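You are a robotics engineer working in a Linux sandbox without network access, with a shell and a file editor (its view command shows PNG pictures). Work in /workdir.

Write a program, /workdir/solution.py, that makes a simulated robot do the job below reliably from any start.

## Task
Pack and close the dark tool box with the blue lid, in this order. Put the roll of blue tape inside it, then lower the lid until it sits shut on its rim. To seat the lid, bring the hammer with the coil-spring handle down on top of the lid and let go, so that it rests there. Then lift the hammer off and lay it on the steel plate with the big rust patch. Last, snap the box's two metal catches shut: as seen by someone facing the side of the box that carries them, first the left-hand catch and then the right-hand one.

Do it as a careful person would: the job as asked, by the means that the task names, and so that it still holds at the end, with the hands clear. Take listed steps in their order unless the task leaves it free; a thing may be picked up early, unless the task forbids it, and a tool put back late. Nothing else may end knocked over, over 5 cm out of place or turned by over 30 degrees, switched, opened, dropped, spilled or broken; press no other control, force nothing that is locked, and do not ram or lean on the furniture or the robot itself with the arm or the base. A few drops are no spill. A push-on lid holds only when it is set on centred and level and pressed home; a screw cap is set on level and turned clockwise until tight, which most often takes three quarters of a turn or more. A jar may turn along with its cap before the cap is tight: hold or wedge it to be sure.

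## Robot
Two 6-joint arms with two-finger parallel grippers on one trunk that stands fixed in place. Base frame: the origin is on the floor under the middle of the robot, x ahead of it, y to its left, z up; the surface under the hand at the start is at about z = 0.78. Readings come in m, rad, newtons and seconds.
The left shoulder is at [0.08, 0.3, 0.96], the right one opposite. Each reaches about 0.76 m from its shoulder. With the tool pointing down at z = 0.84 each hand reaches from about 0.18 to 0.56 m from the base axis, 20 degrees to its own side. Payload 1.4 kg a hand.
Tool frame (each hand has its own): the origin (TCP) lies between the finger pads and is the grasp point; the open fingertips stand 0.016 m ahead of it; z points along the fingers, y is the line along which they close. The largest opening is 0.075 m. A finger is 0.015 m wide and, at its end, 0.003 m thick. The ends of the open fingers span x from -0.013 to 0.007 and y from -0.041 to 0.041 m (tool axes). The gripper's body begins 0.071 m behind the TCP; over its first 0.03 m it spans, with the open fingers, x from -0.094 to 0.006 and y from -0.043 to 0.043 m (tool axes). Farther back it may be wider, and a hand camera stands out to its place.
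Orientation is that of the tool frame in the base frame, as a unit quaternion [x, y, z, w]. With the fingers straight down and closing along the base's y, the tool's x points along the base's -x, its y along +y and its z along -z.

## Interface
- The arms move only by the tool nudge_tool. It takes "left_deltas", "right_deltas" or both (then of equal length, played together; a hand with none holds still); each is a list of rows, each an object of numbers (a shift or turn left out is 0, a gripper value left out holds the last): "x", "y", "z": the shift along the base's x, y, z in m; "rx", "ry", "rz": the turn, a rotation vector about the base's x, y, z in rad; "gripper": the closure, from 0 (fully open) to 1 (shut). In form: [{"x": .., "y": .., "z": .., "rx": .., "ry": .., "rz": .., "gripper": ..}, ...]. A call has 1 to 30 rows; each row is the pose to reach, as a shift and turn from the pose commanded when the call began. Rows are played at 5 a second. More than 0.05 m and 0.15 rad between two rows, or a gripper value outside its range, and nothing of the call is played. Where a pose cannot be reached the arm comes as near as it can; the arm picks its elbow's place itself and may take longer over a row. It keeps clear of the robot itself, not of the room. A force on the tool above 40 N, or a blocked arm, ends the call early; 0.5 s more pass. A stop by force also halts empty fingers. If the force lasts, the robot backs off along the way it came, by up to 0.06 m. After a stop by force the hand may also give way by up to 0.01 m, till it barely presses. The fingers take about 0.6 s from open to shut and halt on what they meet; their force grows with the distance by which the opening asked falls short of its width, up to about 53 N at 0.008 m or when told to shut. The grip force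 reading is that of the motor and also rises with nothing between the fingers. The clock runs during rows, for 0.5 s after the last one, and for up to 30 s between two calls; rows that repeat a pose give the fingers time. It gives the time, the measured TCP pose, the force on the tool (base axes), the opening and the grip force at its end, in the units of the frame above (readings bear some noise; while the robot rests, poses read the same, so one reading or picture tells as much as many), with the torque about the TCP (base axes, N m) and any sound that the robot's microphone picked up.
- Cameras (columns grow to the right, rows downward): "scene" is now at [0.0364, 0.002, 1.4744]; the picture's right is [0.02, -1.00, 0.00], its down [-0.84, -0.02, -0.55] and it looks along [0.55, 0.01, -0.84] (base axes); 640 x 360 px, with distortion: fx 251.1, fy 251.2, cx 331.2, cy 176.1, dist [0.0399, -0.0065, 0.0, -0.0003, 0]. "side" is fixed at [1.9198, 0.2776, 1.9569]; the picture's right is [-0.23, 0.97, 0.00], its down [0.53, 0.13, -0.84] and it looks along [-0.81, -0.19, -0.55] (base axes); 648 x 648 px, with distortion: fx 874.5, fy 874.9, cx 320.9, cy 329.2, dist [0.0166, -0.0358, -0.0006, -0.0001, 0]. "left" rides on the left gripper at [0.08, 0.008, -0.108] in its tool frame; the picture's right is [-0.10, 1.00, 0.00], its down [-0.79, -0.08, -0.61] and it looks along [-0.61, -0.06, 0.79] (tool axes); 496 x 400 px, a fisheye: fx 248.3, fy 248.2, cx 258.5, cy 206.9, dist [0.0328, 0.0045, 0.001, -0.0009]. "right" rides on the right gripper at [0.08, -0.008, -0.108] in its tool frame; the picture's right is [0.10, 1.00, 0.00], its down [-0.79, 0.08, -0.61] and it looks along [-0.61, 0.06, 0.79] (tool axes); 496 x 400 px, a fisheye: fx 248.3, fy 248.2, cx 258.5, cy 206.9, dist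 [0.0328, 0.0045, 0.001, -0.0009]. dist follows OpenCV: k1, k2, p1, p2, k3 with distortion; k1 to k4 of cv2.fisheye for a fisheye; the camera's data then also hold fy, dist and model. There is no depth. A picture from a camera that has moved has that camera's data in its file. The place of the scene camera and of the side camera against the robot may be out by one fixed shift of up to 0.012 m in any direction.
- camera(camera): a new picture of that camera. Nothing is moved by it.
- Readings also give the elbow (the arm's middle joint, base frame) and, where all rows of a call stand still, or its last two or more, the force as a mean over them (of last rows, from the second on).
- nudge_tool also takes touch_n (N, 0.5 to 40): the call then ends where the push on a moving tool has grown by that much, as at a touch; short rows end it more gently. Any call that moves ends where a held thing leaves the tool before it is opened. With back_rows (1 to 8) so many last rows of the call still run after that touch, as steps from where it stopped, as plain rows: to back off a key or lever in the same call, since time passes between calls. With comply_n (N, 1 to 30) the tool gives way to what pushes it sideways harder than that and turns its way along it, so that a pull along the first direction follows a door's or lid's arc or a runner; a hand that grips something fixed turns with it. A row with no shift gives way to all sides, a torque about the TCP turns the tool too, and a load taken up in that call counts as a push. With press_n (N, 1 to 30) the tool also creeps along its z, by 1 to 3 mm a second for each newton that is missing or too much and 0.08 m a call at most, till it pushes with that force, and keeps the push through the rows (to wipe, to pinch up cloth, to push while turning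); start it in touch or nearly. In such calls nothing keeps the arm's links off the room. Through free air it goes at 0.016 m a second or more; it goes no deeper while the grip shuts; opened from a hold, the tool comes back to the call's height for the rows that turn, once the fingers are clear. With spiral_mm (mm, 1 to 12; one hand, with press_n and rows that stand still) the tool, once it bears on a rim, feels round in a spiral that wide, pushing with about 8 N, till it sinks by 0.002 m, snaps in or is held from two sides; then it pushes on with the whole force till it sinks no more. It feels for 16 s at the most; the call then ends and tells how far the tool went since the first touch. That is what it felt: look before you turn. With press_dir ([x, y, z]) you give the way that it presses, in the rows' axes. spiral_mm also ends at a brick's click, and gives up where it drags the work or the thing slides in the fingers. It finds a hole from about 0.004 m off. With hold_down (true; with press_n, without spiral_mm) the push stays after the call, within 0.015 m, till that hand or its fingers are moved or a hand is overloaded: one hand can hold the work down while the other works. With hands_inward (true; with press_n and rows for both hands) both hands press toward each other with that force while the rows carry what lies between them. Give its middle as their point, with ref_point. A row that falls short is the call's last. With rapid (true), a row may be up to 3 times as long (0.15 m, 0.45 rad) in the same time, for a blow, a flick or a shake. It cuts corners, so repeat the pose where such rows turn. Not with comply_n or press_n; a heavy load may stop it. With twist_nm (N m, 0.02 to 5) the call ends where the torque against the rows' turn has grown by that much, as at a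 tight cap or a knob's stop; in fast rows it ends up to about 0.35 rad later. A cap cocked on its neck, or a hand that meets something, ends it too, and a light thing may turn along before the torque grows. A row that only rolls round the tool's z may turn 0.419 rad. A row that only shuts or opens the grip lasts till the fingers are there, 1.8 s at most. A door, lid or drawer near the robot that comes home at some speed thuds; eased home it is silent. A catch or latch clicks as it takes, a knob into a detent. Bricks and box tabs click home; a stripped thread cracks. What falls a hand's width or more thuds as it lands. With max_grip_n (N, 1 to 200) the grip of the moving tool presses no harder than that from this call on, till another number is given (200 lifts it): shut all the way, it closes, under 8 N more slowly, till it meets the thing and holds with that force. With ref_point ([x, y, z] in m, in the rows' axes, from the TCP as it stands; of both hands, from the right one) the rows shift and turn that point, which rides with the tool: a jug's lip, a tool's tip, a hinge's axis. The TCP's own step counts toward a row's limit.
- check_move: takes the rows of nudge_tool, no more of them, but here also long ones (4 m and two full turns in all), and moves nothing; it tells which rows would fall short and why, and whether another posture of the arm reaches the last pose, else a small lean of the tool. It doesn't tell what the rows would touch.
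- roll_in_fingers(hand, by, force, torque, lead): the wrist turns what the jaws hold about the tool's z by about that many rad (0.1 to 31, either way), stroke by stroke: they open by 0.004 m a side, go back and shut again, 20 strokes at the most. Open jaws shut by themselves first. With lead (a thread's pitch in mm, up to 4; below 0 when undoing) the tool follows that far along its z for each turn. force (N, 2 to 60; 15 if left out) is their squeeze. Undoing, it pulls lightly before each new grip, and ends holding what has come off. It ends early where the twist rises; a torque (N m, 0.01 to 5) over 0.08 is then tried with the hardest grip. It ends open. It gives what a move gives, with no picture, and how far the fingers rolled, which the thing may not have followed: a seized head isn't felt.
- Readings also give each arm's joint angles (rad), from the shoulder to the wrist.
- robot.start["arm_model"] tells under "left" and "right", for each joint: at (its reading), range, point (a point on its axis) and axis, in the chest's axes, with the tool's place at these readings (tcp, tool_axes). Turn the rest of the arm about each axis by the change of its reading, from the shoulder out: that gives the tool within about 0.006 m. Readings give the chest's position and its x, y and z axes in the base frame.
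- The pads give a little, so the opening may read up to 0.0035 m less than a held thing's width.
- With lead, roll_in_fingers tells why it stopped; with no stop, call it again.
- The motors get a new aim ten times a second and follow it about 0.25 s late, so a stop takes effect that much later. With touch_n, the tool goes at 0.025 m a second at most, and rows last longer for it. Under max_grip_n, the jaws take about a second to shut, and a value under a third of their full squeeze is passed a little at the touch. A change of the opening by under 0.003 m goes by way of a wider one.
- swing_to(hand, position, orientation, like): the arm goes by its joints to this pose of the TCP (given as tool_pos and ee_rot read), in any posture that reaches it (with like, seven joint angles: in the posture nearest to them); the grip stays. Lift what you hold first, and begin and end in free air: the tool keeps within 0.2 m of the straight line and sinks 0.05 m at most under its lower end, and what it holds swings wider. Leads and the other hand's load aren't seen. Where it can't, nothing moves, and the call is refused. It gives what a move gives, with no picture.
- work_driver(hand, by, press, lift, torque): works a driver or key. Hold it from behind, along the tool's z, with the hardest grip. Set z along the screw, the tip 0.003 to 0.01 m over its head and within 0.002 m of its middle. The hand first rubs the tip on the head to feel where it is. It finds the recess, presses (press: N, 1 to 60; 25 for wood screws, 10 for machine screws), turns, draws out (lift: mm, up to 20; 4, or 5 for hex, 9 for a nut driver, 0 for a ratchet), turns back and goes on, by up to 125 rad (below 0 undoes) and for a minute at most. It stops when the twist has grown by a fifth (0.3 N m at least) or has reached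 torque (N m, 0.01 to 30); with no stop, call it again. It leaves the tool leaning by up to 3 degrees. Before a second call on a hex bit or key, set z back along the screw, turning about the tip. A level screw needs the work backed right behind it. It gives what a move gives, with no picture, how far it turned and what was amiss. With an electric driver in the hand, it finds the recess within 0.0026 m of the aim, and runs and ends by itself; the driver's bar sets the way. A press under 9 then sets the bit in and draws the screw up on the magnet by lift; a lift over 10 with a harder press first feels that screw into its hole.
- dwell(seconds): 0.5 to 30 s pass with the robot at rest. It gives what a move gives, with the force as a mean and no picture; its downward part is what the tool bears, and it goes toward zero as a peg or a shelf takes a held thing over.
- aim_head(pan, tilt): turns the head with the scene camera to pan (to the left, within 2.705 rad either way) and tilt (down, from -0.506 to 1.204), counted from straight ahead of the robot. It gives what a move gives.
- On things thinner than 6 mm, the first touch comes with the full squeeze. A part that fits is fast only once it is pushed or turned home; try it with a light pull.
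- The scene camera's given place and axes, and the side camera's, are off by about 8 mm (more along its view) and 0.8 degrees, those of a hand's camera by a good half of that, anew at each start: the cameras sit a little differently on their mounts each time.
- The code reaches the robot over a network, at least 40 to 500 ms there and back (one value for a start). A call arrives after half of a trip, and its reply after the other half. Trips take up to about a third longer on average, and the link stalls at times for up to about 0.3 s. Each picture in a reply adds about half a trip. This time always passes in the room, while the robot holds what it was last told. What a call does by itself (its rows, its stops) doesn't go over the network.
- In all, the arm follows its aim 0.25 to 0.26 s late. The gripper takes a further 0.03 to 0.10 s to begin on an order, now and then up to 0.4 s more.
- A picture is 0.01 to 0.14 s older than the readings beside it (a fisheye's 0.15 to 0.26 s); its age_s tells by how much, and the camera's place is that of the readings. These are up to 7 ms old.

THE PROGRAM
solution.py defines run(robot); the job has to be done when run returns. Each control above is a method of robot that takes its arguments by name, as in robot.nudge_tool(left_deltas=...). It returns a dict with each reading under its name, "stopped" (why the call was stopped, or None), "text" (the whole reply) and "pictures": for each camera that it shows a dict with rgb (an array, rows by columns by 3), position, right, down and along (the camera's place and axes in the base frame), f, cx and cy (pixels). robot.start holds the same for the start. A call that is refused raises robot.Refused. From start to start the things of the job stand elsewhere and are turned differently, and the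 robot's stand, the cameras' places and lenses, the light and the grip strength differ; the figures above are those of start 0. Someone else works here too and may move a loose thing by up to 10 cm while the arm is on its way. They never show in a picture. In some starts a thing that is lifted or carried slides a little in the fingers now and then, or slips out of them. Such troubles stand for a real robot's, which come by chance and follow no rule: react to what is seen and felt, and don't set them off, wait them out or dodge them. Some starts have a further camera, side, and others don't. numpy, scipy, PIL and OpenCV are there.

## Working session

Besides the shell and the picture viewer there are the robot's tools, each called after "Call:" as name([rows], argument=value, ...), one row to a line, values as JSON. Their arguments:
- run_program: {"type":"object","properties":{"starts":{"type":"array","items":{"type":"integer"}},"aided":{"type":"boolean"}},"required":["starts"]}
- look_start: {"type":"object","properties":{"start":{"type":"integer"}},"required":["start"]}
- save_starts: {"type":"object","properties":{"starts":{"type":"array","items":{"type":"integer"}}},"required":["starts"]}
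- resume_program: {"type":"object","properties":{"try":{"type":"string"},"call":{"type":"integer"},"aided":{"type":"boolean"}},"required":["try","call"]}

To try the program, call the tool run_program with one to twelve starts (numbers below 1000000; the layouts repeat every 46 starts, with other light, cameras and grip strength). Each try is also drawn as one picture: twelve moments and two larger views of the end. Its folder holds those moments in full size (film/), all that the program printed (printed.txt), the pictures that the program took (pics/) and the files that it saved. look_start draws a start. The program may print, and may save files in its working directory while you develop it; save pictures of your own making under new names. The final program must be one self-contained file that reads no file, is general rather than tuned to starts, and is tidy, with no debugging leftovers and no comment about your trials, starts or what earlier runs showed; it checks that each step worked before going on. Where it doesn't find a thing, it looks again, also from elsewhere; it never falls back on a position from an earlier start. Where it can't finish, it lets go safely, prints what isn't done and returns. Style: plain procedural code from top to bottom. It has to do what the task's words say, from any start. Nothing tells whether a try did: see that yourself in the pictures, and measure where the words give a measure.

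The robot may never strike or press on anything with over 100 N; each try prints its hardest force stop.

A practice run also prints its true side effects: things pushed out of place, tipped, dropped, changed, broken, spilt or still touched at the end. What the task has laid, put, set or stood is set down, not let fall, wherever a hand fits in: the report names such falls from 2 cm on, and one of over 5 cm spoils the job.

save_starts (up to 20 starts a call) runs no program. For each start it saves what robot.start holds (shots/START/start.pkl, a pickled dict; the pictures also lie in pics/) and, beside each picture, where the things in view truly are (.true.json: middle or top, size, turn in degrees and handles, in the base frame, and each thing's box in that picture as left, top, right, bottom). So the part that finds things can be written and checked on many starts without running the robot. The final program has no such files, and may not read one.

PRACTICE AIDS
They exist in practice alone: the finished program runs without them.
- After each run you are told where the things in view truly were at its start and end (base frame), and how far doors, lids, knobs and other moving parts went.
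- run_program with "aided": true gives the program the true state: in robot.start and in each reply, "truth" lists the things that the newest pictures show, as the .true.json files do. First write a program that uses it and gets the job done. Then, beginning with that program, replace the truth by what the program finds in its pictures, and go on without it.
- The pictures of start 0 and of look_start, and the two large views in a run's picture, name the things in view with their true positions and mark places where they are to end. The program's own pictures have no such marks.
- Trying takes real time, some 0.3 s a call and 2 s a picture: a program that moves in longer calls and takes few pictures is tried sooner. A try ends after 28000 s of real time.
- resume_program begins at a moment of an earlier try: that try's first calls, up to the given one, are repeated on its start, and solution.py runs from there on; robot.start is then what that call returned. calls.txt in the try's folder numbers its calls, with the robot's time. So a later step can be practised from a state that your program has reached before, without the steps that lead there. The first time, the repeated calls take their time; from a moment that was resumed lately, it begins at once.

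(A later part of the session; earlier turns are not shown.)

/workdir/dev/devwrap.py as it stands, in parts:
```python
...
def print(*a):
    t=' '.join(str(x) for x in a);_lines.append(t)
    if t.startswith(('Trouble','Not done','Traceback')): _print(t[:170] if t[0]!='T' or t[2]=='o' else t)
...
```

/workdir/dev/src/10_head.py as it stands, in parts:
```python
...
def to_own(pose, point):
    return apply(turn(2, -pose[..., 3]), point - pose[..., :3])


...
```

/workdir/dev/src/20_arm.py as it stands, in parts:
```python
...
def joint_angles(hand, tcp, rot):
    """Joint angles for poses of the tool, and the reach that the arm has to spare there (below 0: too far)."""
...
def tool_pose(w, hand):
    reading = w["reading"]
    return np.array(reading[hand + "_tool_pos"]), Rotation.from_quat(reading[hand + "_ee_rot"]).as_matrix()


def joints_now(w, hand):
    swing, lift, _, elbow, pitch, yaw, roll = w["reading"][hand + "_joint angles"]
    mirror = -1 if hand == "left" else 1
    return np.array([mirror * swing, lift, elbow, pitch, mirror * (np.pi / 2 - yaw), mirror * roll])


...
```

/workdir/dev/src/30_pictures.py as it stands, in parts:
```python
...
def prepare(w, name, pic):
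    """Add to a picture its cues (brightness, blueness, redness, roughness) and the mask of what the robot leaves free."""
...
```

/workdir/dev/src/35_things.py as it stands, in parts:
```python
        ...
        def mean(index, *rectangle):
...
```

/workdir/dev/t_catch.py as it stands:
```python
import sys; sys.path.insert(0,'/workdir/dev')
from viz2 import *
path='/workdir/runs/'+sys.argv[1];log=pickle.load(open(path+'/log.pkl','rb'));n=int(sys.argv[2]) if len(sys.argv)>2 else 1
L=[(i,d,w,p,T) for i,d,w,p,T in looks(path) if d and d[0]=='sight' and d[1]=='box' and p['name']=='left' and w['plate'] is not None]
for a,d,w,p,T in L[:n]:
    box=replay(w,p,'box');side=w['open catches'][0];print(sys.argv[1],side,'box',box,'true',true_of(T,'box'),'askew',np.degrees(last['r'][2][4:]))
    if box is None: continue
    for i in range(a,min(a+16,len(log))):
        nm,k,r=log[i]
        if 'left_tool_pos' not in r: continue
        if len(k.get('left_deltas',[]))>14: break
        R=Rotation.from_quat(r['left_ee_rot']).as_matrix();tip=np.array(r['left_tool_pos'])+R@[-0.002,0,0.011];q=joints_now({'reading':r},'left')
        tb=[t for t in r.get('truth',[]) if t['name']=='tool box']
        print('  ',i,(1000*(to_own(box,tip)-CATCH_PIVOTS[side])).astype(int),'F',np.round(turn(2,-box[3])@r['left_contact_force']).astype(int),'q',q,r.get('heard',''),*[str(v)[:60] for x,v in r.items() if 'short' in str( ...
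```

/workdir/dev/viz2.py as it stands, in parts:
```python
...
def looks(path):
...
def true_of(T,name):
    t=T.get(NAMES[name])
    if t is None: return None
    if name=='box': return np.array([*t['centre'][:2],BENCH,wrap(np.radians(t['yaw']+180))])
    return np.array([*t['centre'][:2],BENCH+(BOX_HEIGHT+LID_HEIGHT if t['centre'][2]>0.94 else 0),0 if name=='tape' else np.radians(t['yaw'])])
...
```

View /workdir/dev/m0.png

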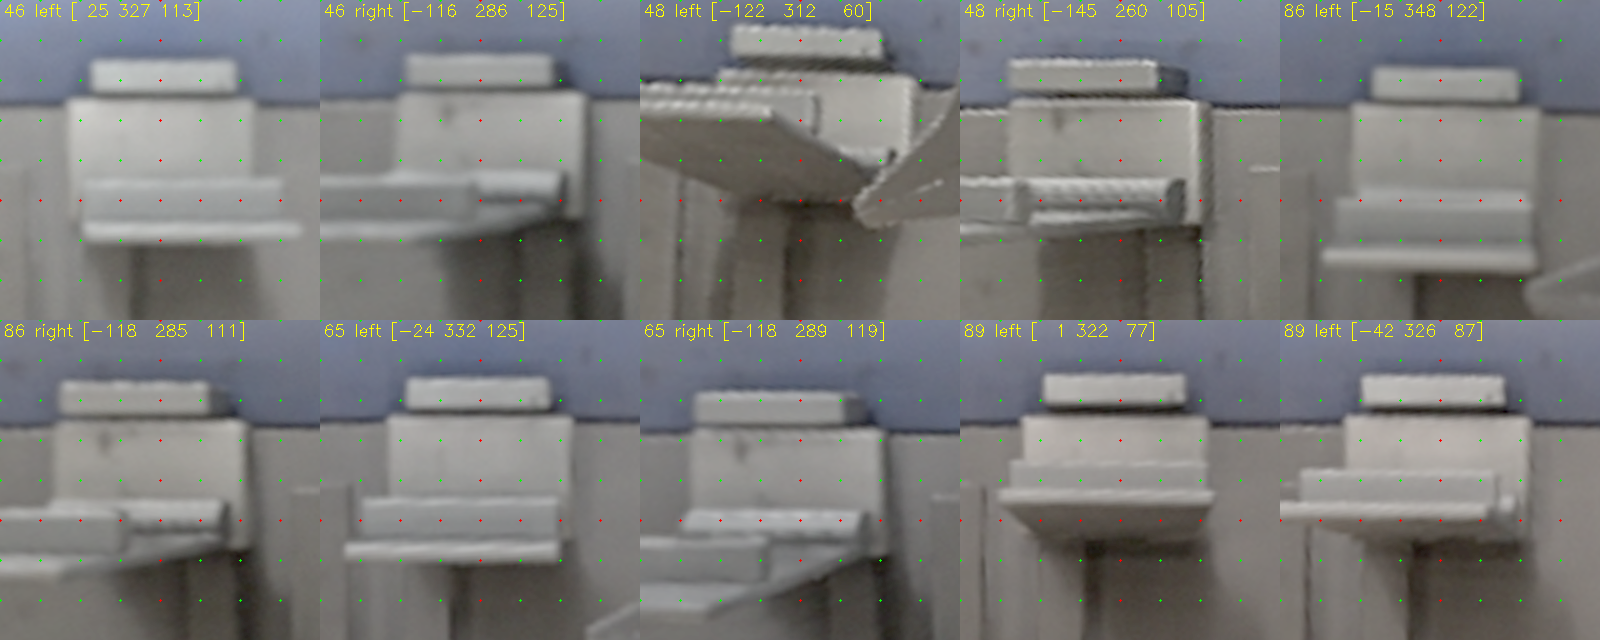

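```bash
cd /workdir; for r in 012_start46 012_start48 012_start86 012_start89; do python3 dev/t_catch.py $r 2 | cut -c1-150; done
```

```text
012_start46 left box [ 0.57 -0.06  0.78  0.07] true [ 0.57 -0.06  0.78  0.07] askew [ 0.55  0.37 -0.12]
   116 [-12  65 -22] F [-10   0   3] q [-0.06  1.04  1.45 -0.39 -1.15  2.  ]   [0.569, -0.06]
   117 [ -1  22 -24] F [-5  2  2] q [-0.14  1.11  1.34 -0.41 -1.07  1.9 ]   [0.569, -0.06]
   118 [  0  22 -20] F [ 8 -1 -4] q [-0.14  1.1   1.34 -0.4  -1.07  1.9 ]   [0.569, -0.06]
   119 [ 0 22  0] F [ 1  1 -3] q [-0.14  1.04  1.34 -0.33 -1.06  1.9 ]   [0.569, -0.06]
   120 [ 0 19  8] F [ 4  1 -4] q [-0.14  1.02  1.34 -0.33 -1.05  1.88]   [0.569, -0.06]
   121 [ 1 10 24] F [-2  1 -2] q [-0.16  1.    1.33 -0.32 -1.03  1.88] click  [0.569, -0.06]
   122 [-10  71  44] F [ 5 -1 -3] q [-0.04  0.91  1.45 -0.27 -1.18  2.01]   [0.569, -0.06]
   123 [-14  83  28] F [ 5 -1  0] q [-0.02  0.91  1.47 -0.22 -1.18  2.05]   [0.569, -0.06]
   124 [-14  83  28] F [ 4 -2 -1] q [-0.02  0.91  1.47 -0.22 -1.18  2.05]   [0.569, -0.06]
012_start46 right box [ 0.57 -0.07  0.78  0.07] true [ 0.57 -0.06  0.78  0.07] askew [2.8  0.16 0.47]
   127 [-10  68 -20] F [ 4  1 -1] q [-0.08  0.57  2.09 -0.19 -1.02 -0.74]   [0.569, -0.06]
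   128 [ -3  28 -28] F [-4  3  2] q [-0.18  0.63  2.05 -0.3  -0.94 -0.88]   [0.569, -0.06]
   129 [  0  23 -24] F [-3  2  1] q [-0.19  0.63  2.03 -0.31 -0.94 -0.89]   [0.569, -0.06]
   130 [  0  22 -13] F [ 0  0 -4] q [-0.19  0.6   2.02 -0.26 -0.94 -0.89]   [0.569, -0.06]
   131 [ 0 20  3] F [ 0  1 -4] q [-0.2   0.55  2.01 -0.19 -0.93 -0.89]   [0.569, -0.06]
   132 [ 1 17 14] F [ 5  1 -5] q [-0.2   0.53  2.   -0.17 -0.93 -0.91]   [0.569, -0.06]
   133 [ 2 14 22] F [ 2  3 -4] q [-0.21  0.51  1.99 -0.17 -0.92 -0.93] click  [0.569, -0.061]
   134 [-9 70 40] F [ 4 -1 -1] q [-0.07  0.42  2.04 -0.01 -1.05 -0.72]   [0.569, -0.061]
   135 [-12  85  29] F [-3 -1  1] q [-0.03  0.43  2.05  0.06 -1.06 -0.66]   [0.569, -0.061]
012_start48 left box [ 0.65 -0.09  0.78 -0.24] true [ 0.65 -0.09  0.78 -0.21] askew [ 5.25 -2.43  1.41]
   144 [-45  51 -19] F [-1  0  0] q [-0.23  1.3   1.   -0.64 -0.67  0.98]   [0.645, -0.09]
   145 [-12  24 -28] F [-10   1   4] q [-0.27  1.6   0.39 -0.28 -0.64  0.98]   [0.645, -0.09]
   146 [-14  23 -29] F [-2  0 -2] q [-0.27  1.59  0.41 -0.32 -0.64  0.87]   [0.645, -0.09]
   147 [-15  24 -22] F [-3  1 -4] q [-0.27  1.55  0.47 -0.36 -0.63  0.76]   [0.645, -0.09]
   148 [-45  67  42] F [11  0 -4] q [-0.19  1.23  1.02 -0.74 -0.72  0.73]   [0.645, -0.09]
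   149 [-51  76  19] F [ 4  0 -2] q [-0.18  1.23  1.07 -0.73 -0.72  0.74]   [0.645, -0.09]
012_start48 left box [ 0.64 -0.08  0.78 -0.24] true [ 0.65 -0.09  0.78 -0.21] askew [ 4.55 -2.44  0.86]
   154 [-46  53 -19] F [-9  0  3] q [-0.22  1.27  1.05 -0.65 -0.69  0.99]   [0.645, -0.09]
   155 [-12  24 -23] F [-11   1   3] q [-0.27  1.51  0.55 -0.38 -0.65  0.99]   [0.645, -0.09]
   156 [-14  23 -27] F [ 3  0 -2] q [-0.27  1.52  0.55 -0.39 -0.65  0.87]   [0.645, -0.09]
   157 [-12  21   0] F [-12   0   1] q [-0.27  1.48  0.58 -0.46 -0.64  0.75]   [0.645, -0.09]
   158 [-12  17  11] F [ 2  1 -3] q [-0.27  1.48  0.57 -0.48 -0.63  0.64]   [0.645, -0.09]
   159 [-9 10 47] F [-9  2  0] q [-0.28  1.47  0.52 -0.55 -0.62  0.52] click  [0.645, -0.09]
   160 [-52  57  14] F [ 1 -1 -1] q [-0.19  1.26  1.06 -0.85 -0.73  0.5 ]   [0.645, -0.09]
   161 [-52  57  15] F [ 6  0 -2] q [-0.19  1.26  1.06 -0.85 -0.73  0.5 ]   [0.645, -0.09]
012_start86 left box [ 0.65 -0.19  0.77  0.21] true [ 0.64 -0.18  0.78  0.24] askew [-3.21 -3.6   1.19]
   142 [-17  62 -19] F [-6  5  3] q [-0.35  1.2   1.23 -0.6  -0.52  1.71]   [0.641, -0.176]
   143 [-19  62 -22] F [1 0 1] q [-0.35  1.2   1.24 -0.61 -0.52  1.71]   [0.641, -0.176]
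   144 [ -2  24 -27] F [-6  5  3] q [-0.39  1.36  0.89 -0.41 -0.49  1.7 ]   [0.642, -0.176]
   145 [ -3  24 -28] F [ 0  1 -3] q [-0.4   1.36  0.89 -0.38 -0.48  1.7 ]   [0.642, -0.176]
   146 [ -2  23 -10] F [ 2  0 -4] q [-0.4   1.32  0.88 -0.31 -0.48  1.69]   [0.642, -0.176]
   147 [ 0 21 -7] F [-4  4 -4] q [-0.4   1.32  0.83 -0.25 -0.46  1.69]   [0.642, -0.177]
   148 [-19  71  67] F [ 7 -5 -3] q [-0.34  1.02  1.33 -0.63 -0.55  1.7 ]   [0.642, -0.177]
   149 [-22  81  40] F [ 1 -2  0] q [-0.33  1.02  1.37 -0.59 -0.55  1.72]   [0.642, -0.177]
   150 [-23  85  17] F [-4  2  2] q [-0.32  1.04  1.38 -0.56 -0.55  1.72]   [0.642, -0.177]
012_start86 left box [ 0.65 -0.19  0.76  0.2 ] true [ 0.64 -0.18  0.78  0.24] askew [-2.53 -2.11  0.79]
   155 [-22  61 -22] F [-10   7   5] q [-0.38  1.21  1.26 -0.66 -0.45  1.68]   [0.642, -0.177]
   156 [  0  23 -24] F [-7  6  4] q [-0.41  1.4   0.85 -0.45 -0.44  1.68]   [0.642, -0.177]
   157 [  0  24 -21] F [10 -6 -4] q [-0.41  1.37  0.88 -0.43 -0.43  1.67]   [0.642, -0.177]
   158 [-1 22 -5] F [ 5 -2 -4] q [-0.41  1.33  0.88 -0.38 -0.41  1.67]   [0.642, -0.177]
   159 [ 0 21 -4] F [-1  2 -4] q [-0.42  1.33  0.86 -0.32 -0.4   1.66]   [0.642, -0.177]
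   160 [ 1 18 -3] F [-14  12  -1] q [-0.42  1.34  0.79 -0.23 -0.39  1.66]   [0.643, -0.178]
   161 [-24  58  86] F [ 6 -5 -2] q [-0.37  1.02  1.32 -0.69 -0.49  1.68] click  [0.643, -0.178]
   162 [-25  76  46] F [ 2 -2  1] q [-0.35  1.02  1.37 -0.63 -0.49  1.69]   [0.643, -0.178]
   163 [-26  78  24] F [-1  0  2] q [-0.35  1.04  1.37 -0.6  -0.48  1.69]   [0.643, -0.178]
   164 [-26  78  24] F [-1  0  2] q [-0.35  1.04  1.37 -0.6  -0.48  1.69]   [0.643, -0.178]
012_start89 left box [ 0.68 -0.21  0.81  0.32] true [ 0.7  -0.19  0.78  0.3 ] askew [1.74 6.05 0.4 ]
   152 [-32  63 -39] F [ 9 -6 -6] q [-0.43  1.22  1.28 -0.83 -0.33  1.6 ]   [0.698, -0.188]
   153 [-32  62 -20] F [ 5 -4 -2] q [-0.44  1.18  1.29 -0.83 -0.31  1.6 ]   [0.698, -0.188]
   154 [-8 27  2] F [-12  12   5] q [-0.46  1.32  0.94 -0.66 -0.29  1.6 ]   [0.707, -0.198]
   155 [-7 24 -1] F [-8 10  6] q [-0.46  1.35  0.9  -0.64 -0.29  1.59]   [0.708, -0.199]
   156 [-7 23 -2] F [-8 10  7] q [-0.46  1.36  0.88 -0.64 -0.29  1.6 ]   [0.708, -0.199]
   157 [-21  20 -50] F [1 0 0] q [-0.48  1.35  0.92 -0.51 -0.28  1.58]   [0.708, -0.199]
   158 [-41  93 -34] F [ 7 -6 -5] q [-0.41  1.09  1.48 -0.86 -0.34  1.59]   [0.708, -0.199]
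   159 [-38  93 -13] F [-1 -1 -1] q [-0.41  1.06  1.48 -0.88 -0.34  1.6 ]   [0.708, -0.199]
012_start89 left box [ 0.7  -0.22  0.81  0.27] true [ 0.71 -0.2   0.78  0.23] askew [1.85 6.29 2.02]
   164 [-20  63 -20] F [-10   8   4] q [-0.41  1.3   0.93 -0.51 -0.41  1.49]   [0.708, -0.199]
   165 [-4 34 -7] F [-4  5  3] q [-0.42  1.58  0.32 -0.19 -0.4   1.5 ]  row 6 (row 6: the arm is stretched; short by 0.01 m and 0.0   [0.708, -0.199]
   166 [ -6  37 -38] F [ 7 -6 -5] q [-0.42  1.59  0.36 -0.2  -0.4   1.5 ]  row 2 (row 2: the arm is stretched; short by 0.008 m and 0.0 stopped in row
   167 [-24  90 -28] F [11 -8 -4] q [-0.37  1.21  1.1  -0.55 -0.45  1.5 ]   [0.708, -0.199]
```

```bash
cd /workdir; cat > dev/t_cmd.py <<'E'
import sys; sys.path.insert(0,'/workdir/dev')
from viz2 import *
def track(path,hand):
    log=pickle.load(open(path+'/log.pkl','rb'));p,R=tool_pose({'reading':log[0][2]},hand);out=[];valid=True;q0=joints_now({'reading':log[0][2]},hand)
    for i,(n,k,r) in enumerate(log):
        d=k.get(hand+'_deltas')
        if not d: continue
        if 'press_n' in k or r['stopped']: valid=False
        e=d[-1];p=p+[e.get(c,0) for c in 'xyz'];R=Rotation.from_rotvec([e.get('r'+c,0) for c in 'xyz']).as_matrix()@R
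        w={'reading':r};pm,Rm=tool_pose(w,hand);q=joints_now(w,hand);qm=joint_angles(hand,pm,Rm)[0];qc,sp=joint_angles(hand,p,R)
        out.append((i,valid,len(d),qc-qm,q-q0,(p-pm),sp,np.array(r[hand+'_contact_force']),q,'short' in r['text']));q0=q
    return out
if __name__=='__main__':
    np.set_printoptions(precision=0)
    for i,v,n,e,dq,dp,sp,F,q,sh in track('/workdir/runs/'+sys.argv[1],sys.argv[2]):
        if int(sys.argv[3])<=i<=int(sys.argv[4]): print(i,int(v),n,'err',(e*1000).astype(int),'moved',(dq*1000).astype(int),'dp',(dp*1000).astype(int),'spare %d'%(sp*1000),'F',F.astype(int),'short' if sh else '')
E
python3 dev/t_cmd.py 012_start86 left 0 200; python3 - <<'E'
import pickle
log=pickle.load(open('/workdir/runs/012_start86/log.pkl','rb'))
print(log[147][2]['text'])
E
```

```text
2 1 11 err [ 4 -1  0  1 -6  7] moved [ 949 -709  292  -37   -2  -12] dp [0 0 0] spare 167 F [2 2 2] 
5 1 21 err [  4  24 -20   8   0   1] moved [-1822  1246 -1546   328   301  -627] dp [ 2  1 -7] spare 0 F [0 0 0] 
7 1 21 err [ 4 -3  8 -5 -9  8] moved [ 1808 -1230  1558  -344  -282   618] dp [ 0  0 -1] spare 171 F [-1  0 -1] 
56 1 1 err [ 1 -3  5 -5 -4  0] moved [ 3 -2  4  0 -2  6] dp [0 0 0] spare 171 F [0 0 0] 
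57 1 16 err [  0   8  -2 -11   7  -5] moved [-1225  1023  -753  -369   144  -684] dp [ 2  0 -2] spare 53 F [0 0 0] 
59 1 5 err [ 0 15 -6  2 -3  3] moved [ -3  72  39 -49   0  24] dp [ 0  0 -6] spare 57 F [-5  1  0] 
61 1 4 err [  0  17 -12   4  -5   0] moved [  2 104 -92  46 -20  45] dp [ 0  0 -5] spare 46 F [-7  2  0] 
62 0 8 err [  0 -13 -16  43  -5   1] moved [ -2  30   8 -42   0   0] dp [-3  0  9] spare 46 F [-1  0  4] 
63 0 5 err [  0 -11 -22  48  -6   1] moved [0 0 0 0 0 0] dp [-2  0  9] spare 46 F [-1  0  6] 
64 0 1 err [ -1 -10 -27  45 -12  -1] moved [ 3 -2  7  0  6  4] dp [-1 -2 11] spare 46 F [0 0 5] 
65 0 4 err [  0 -10 -26  45 -13  -1] moved [-1 -2  1 -2  0  0] dp [-1 -2 11] spare 46 F [1 0 6] 
66 0 1 err [ -1 -10 -29  45 -17  -4] moved [ 0  4 -3  5  6  3] dp [ 0 -3 11] spare 46 F [-3  0  4] 
67 0 7 err [ -1 -67 -72  63  -3  -8] moved [   1 -164  158  -52  -32   -3] dp [12 -5 53] spare 59 F [ 9 -2 -6] 
68 0 5 err [  -2  -57 -108   64    3   -6] moved [ -1 -50 -28  21  11  -7] dp [16 -5 61] spare 52 F [-1  2 -6] 
69 0 7 err [ -3 -53 -92  79  26 -14] moved [-451 -311  351  194  330 -864] dp [ 9 -4 48] spare 100 F [ 5 -4 -2] 
71 0 5 err [  4 -43 -74  67   4   0] moved [  33   28  137 -138  -48   16] dp [11 -6 36] spare 125 F [-4  4 -2] 
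72 0 5 err [  0 -49 -70  71   7  -3] moved [ 14 133 -50  -4 -28  23] dp [11 -7 37] spare 117 F [-5  2 -1] 
73 0 8 err [  0 -85 -80 141   6  -3] moved [  0  36   8 -68   2   2] dp [ 6 -3 51] spare 117 F [0 0 0] 
74 0 5 err [  1 -90 -81 148   4  -4] moved [ 0  6  0 -7  0  0] dp [ 5 -2 53] spare 117 F [-1  0  4] 
75 0 5 err [  0 -91 -85 156   6  -3] moved [ 0  1  3 -6  0  0] dp [ 5 -2 54] spare 117 F [-2  1  6] 
76 0 1 err [  3 -90 -84 189   0   0] moved [ -3   0  -1 -33   4  -4] dp [ 0  2 52] spare 117 F [-2  1  5] 
77 0 4 err [   0 -112 -125  229    1   -2] moved [  2 -62  19  85   0   4] dp [ 0  0 71] spare 113 F [ 0  0 -1] 
78 0 5 err [  -2  -76 -178  251    3   -3] moved [  -4 -167   30   22    4   -2] dp [-1  0 70] spare 110 F [ 2 -2  0] 
81 0 16 err [  -9   72 -335  273    2   -1] moved [1666 -693  133  413 -411 1456] dp [ 0 -4 66] spare 106 F [3 2 2] 
139 0 1 err [  -9   76 -339  267    2   -7] moved [ 0 -3  6  3 -2  3] dp [ 1 -2 67] spare 106 F [0 1 0] 
140 0 28 err [  -5 -139  -13  150    0    1] moved [-1292  1315  -441 -1724  -501  1698] dp [ 1 -4 62] spare 89 F [-7  2  4] 
142 0 4 err [  -5 -146   24  132    0    2] moved [ -28  138 -220   70   -8    0] dp [-2 -3 58] spare 64 F [-6  3  3] 
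143 0 3 err [  -4 -153   34  134    0    2] moved [ 0 -2 12 -5  0  0] dp [-3 -2 57] spare 67 F [1 0 1] 
144 0 7 err [  -5 -144   31  120    6   -5] moved [ -39  163 -351  197   29   -4] dp [-1 -2 61] spare 29 F [-7  3  3] 
145 0 5 err [  -2 -163    5  135    4   -5] moved [-3 -6 -3 30  8 -7] dp [ 1 -2 83] spare 27 F [ 0  1 -3] 
146 0 6 err [  -5 -144  -60  136    8   -3] moved [  0 -42  -7  65   2  -2] dp [  4  -5 101] spare 21 F [ 1  0 -4] 
147 0 5 err [  -9 -136 -106  103   -2    1] moved [ -7   6 -51  68  21  -5] dp [  5 -11 126] spare 14 F [-4  3 -4] 
148 0 6 err [   1 -140  -48  165   -1    5] moved [  66 -304  501 -381  -94   12] dp [ 0  1 78] spare 68 F [ 8 -3 -3] 
149 0 5 err [   3 -129  -22  171    3    0] moved [12 -2 44 41 -2 24] dp [-1  3 56] spare 77 F [ 0 -1  0] 
150 0 4 err [   3 -129  -19  161    2   -3] moved [ 2 22  2 23  4 -2] dp [ 0  2 57] spare 78 F [-4  1  1] 
151 0 28 err [   8   54 -317  271   -1    1] moved [ 1281 -1274   550  1564   532 -1716] dp [-4 -2 66] spare 116 F [3 0 0] 
152 0 1 err [   6   55 -317  271    0   -1] moved [ 2  0  0  2  0 -2] dp [-3 -2 66] spare 116 F [1 0 0] 
153 0 27 err [  -1 -142   -1  143   -4    8] moved [-1335  1323  -496 -1714  -409  1657] dp [ 1 -2 61] spare 88 F [ 1  0 -1] 
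155 0 4 err [   1 -146   20  133  -10    3] moved [   0  124 -174   46  -22   22] dp [ 0 -1 59] spare 67 F [-10   4   4] 
156 0 7 err [  -2 -151   49  112    5   -7] moved [ -30  189 -406  218   12    0] dp [ 0  0 60] spare 27 F [-7  4  3] 
157 0 4 err [  -4 -167   30  132    9   -5] moved [ -1 -30  33  16  12 -12] dp [ 0 -1 75] spare 28 F [10 -3 -3] 
158 0 5 err [  -4 -155  -21  144    6   -4] moved [ -7 -38  -2  51  14   0] dp [ 1 -3 88] spare 24 F [ 5  0 -4] 
159 0 5 err [  -9 -144  -75  130   -2    0] moved [ -3  -6 -24  57  12  -7] dp [  3  -9 111] spare 19 F [-1  1 -3] 
160 0 6 err [ -15 -130 -123   76  -18   11] moved [ -5  16 -71  87  14  -6] dp [  3 -18 138] spare 11 F [-15   9   0] 
161 0 6 err [   2 -138  -47  162   -7    2] moved [  49 -317  533 -456 -104   20] dp [ 0  1 77] spare 66 F [ 6 -3 -2] 
162 0 6 err [   1 -130  -18  175    4    1] moved [21 -2 56 61  2 10] dp [-1  2 55] spare 78 F [ 2 -1  0] 
163 0 4 err [   1 -128  -14  164    7    0] moved [ 0 22  0 28  8  0] dp [ 0  2 54] spare 78 F [0 0 1] 
164 0 1 err [   1 -129  -14  163    9   -2] moved [0 0 0 0 0 0] dp [ 0  2 54] spare 78 F [-1  0  1] 
165 0 27 err [   0 -167  -18  202  -11   -6] moved [   -5  -262   512    25  -230 -2885] dp [-4  0 60] spare 161 F [1 0 0] 
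167 0 3 err [  -2 -157  -30  197    0   -2] moved [-26  28 -62  70   7  -2] dp [ 0  0 62] spare 147 F [-5  3  2] 
168 0 7 err [  -4 -144  -27  170    4   -8] moved [ -63   97 -203   82   63  -32] dp [ 0 -2 63] spare 113 F [-3  2  1] 
169 0 4 err [  -3 -161  -46  187    0   -7] moved [ -5 -20   2  27   8  -5] dp [ 0 -2 77] spare 111 F [ 1 -1 -2] 
170 0 5 err [  -3 -154  -84  188   -4   -5] moved [ -6 -42  -8  57   7  -4] dp [ 3 -4 88] spare 103 F [ 0  0 -3] 
171 0 5 err [  -9 -153 -120  157   -9  -12] moved [ -1  -8 -21  63   7   2] dp [  8 -11 107] spare 95 F [-1  2 -5] 
172 0 5 err [ -10 -142 -135  142   -4  -18] moved [-11  -7 -48   5  -2  -4] dp [  8 -12 112] spare 85 F [ 0  2 -5] 
173 0 6 err [   5 -135  -91  210  -14    1] moved [  94 -207  263 -158  -91   30] dp [-1  2 72] spare 134 F [ 4 -1 -2] 
174 0 5 err [   5 -123  -86  236   -6    8] moved [ 21   9  50  32 -13  35] dp [ 0  2 58] spare 144 F [-4  1  1] 
175 0 19 err [   6   65 -336  275    1    9] moved [1295 -871   72 1404  739 1159] dp [-2  0 69] spare 114 F [ 1 -1 -2] 
time: 306.3
left_tool_pos: [0.7314, -0.0234, 0.866]
left_ee_rot: [0.753, 0.284, 0.19, 0.563]
left_contact_force: [-4.8, 3.2, -4.3]
left_wrist_torque: [0.01, -0.18, -0.08]
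left_width: 0.0
left_finger_force: 20.3
left_joint angles: [0.403, 1.323, 0.0, 0.829, -0.246, 1.112, -1.688]
left_elbow: [0.3148, 0.1898, 1.0283]
right_tool_pos: [0.2157, -0.5163, 1.0245]
right_ee_rot: [0.444, 0.869, -0.104, 0.193]
right_contact_force: [1.1, -1.4, 0.9]
right_wrist_torque: [-0.01, 0.03, 0.0]
right_width: 0.0275
right_finger_force: 0.0
right_joint angles: [-0.941, -0.246, 0.0, 1.88, 1.066, 1.583, 0.002]
right_elbow: [0.0351, -0.2644, 1.2159]
left joints allow a turn about the tool's z of: [0.349, -1.047]
chest position: [0.0, -0.0, 0.9601]
chest axes: [[1.0, 0.0, 0.0], [0.0, 1.0, 0.0], [0.0, 0.0, 1.0]]
head pan, tilt: [-0.457, 0.862]
```

```bash
cd /workdir; head -22 runs/012_start49/dev.txt | cut -c1-170; python3 - <<'E'
import sys; sys.path.insert(0,'dev')
from viz2 import *
L=list(looks('runs/012_start49'));i,d,w,p,T=L[-1];print(i,d,to_own(w['box'],np.array(p['position'])),w['box'],true_of(T,'box'),w['lid'])
pic=prepare(w,p['name'],p)
cv2.imwrite('dev/m0.png',np.hstack([np.clip(255*(p['rgb'][:,:,::-1]/255.)**.6,0,255).astype(np.uint8),np.dstack([pic['free']*255]*3).astype(np.uint8)]))
E
```

```text
   #1 t0 find_box [0.89] err [ 10 -14   0   0] lid 1.83
   #4 t8 find_box [0.89] err [ 10 -14   0   0] lid 1.83
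   #6 t13 sight left box [0.84] err [12 -9 -8 -1] lid 1.83
Done: find the tool box
   #8 t18 find_box [0.89] err [ 12 -11   0   1] lid 1.83
   #9 t18 find tape [1.0, 0.23] err [-20 -15   0   0] 
   plan_tape 3s 0.69 right hold [-0.032  0.034  0.017] [ 0.474  0.443 -0.761] place [-0.016 -0.003  0.004 -0.045]
   #12 t33 sight right tape [1.0] err [ 2 -9 -3  0] 
   #14 t36 sight right tape 0.007 [1.0] err [  5 -11  -2   0] 
   #17 t42 touch 3 calls 2 moved [  1.   0. -22.] z 0.7942 above -1
   #20 t47 shut right 0.0191
Traceback (most recent call last):
  File "solution.py", line 1459, in run
    try: _run(rec)
         ~~~~^^^^^
  File "solution.py", line 1367, in run
    if attempt(w, aim, step):
       ~~~~~~~^^^^^^^^^^^^^^
  File "solution.py", line 1350, in attempt
    step(w)
    ~~~~^^^
  File "solution.py", line 1252, in pack_tape
24 ('sight', 'box', 'right') [-0.15 -0.05  0.17] [ 0.6  -0.08  0.78  0.1 ] [ 0.59 -0.07  0.78  0.09] 1.8325957145940461
```

View /workdir/dev/m0.png

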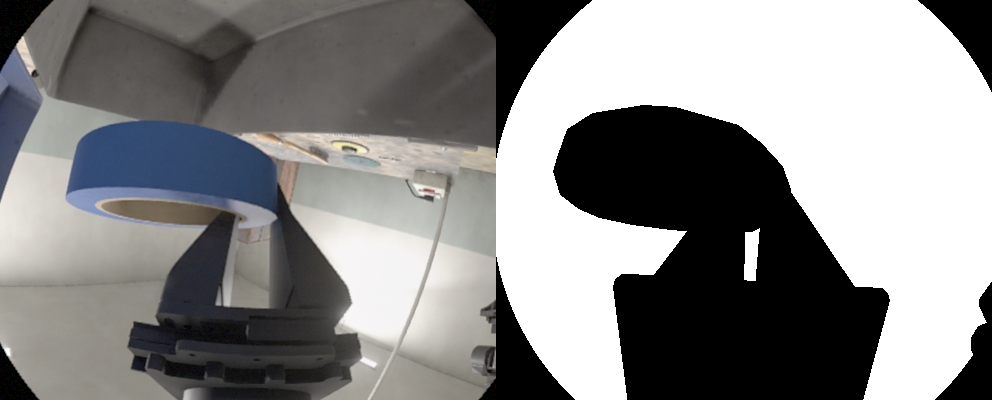

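```bash
cd /workdir; python3 - <<'E'
import re,glob,numpy as np
np.set_printoptions(precision=0,suppress=True,linewidth=200)
for f in sorted(glob.glob('runs/01[12]*/dev.txt')):
    H=[];L=[];R=[]
    for l in open(f):
        m=re.search(r'err \[\s*(-?\d+)\s+(-?\d+)\s+(-?\d+)\s+(-?\d+)\]',l)
        if not m: continue
        e=[int(x) for x in m.groups()]
        if 'find_box' in l: H.append(e)
        elif 'sight left' in l: L.append(e)
        elif 'sight right' in l: R.append(e)
    s=lambda a:'%s +- %s'%(np.mean(a,0)[:3].round().astype(int),np.std(a,0)[:3].round().astype(int)) if a else ''
    print(f[5:-8],'head',H[1][:2],'L0',L[0][:3],'L',s(L),'R',s(R))
E
```

```text
011_start0 head [-17, -1] L0 [13, -8, -3] L [ 15 -13  -6] +- [6 9 4] R [-4 19 -2] +- [9 8 6]
011_start16 head [-7, 12] L0 [-3, -6, 2] L [  5 -12   1] +- [19  7  4] R [ 5 -2 -1] +- [11  8  6]
011_start19 head [21, -13] L0 [4, -1, -6] L [ 4 -1 -6] +- [0 0 0] R [-3 -2  7] +- [8 4 4]
011_start2 head [13, 10] L0 [2, -3, 3] L [-6 -3  3] +- [8 6 2] R [-4 -1  2] +- [ 8 10  4]
011_start29 head [-7, -4] L0 [4, -13, -6] L [ 1 -3 -6] +- [7 9 4] R [12 14  1] +- [6 9 6]
011_start3 head [-2, 4] L0 [1, 0, -6] L [ 4  5 -4] +- [14  5  3] R [24 -1 -4] +- [19  9  4]
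011_start36 head [-3, -3] L0 [6, -8, 8] L [  9 -16   1] +- [3 4 3] R [ 4 -6  0] +- [2 2 4]
011_start40 head [12, 4] L0 [12, 15, -11] L [11  7 -8] +- [ 5 15  7] R [-2  8  0] +- [5 7 7]
012_start46 head [-9, 0] L0 [0, -9, 1] L [-4 -6  2] +- [6 6 4] R [ 0  6 11] +- [6 5 5]
012_start48 head [7, 5] L0 [7, 3, 3] L [0 4 4] +- [7 3 2] R [ 4  4 -3] +- [6 3 4]
012_start49 head [10, -14] L0 [12, -9, -8] L [12 -9 -8] +- [0 0 0] R [  4 -10  -2] +- [2 1 0]
012_start65 head [-7, -20] L0 [10, -7, -7] L [ 8 -8 -5] +- [2 4 2] R [3 1 6] +- [7 6 5]
012_start75 head [-3, 21] L0 [1, -9, -6] L [ -2   6 -10] +- [ 9 22  4] R [ 3 16  6] +- [ 9 10  4]
012_start82 head [-17, -5] L0 [-6, -14, 4] L [  1 -11   7] +- [8 6 5] R [-1 -1 -3] +- [7 6 4]
012_start86 head [14, -8] L0 [20, 1, -10] L [ 12   1 -12] +- [6 8 2] R [3 5 3] +- [5 5 6]
012_start89 head [10, 3] L0 [9, -17, 6] L [ -2 -13  13] +- [ 9 10 13] R [-8  5  8] +- [9 9 4]
```

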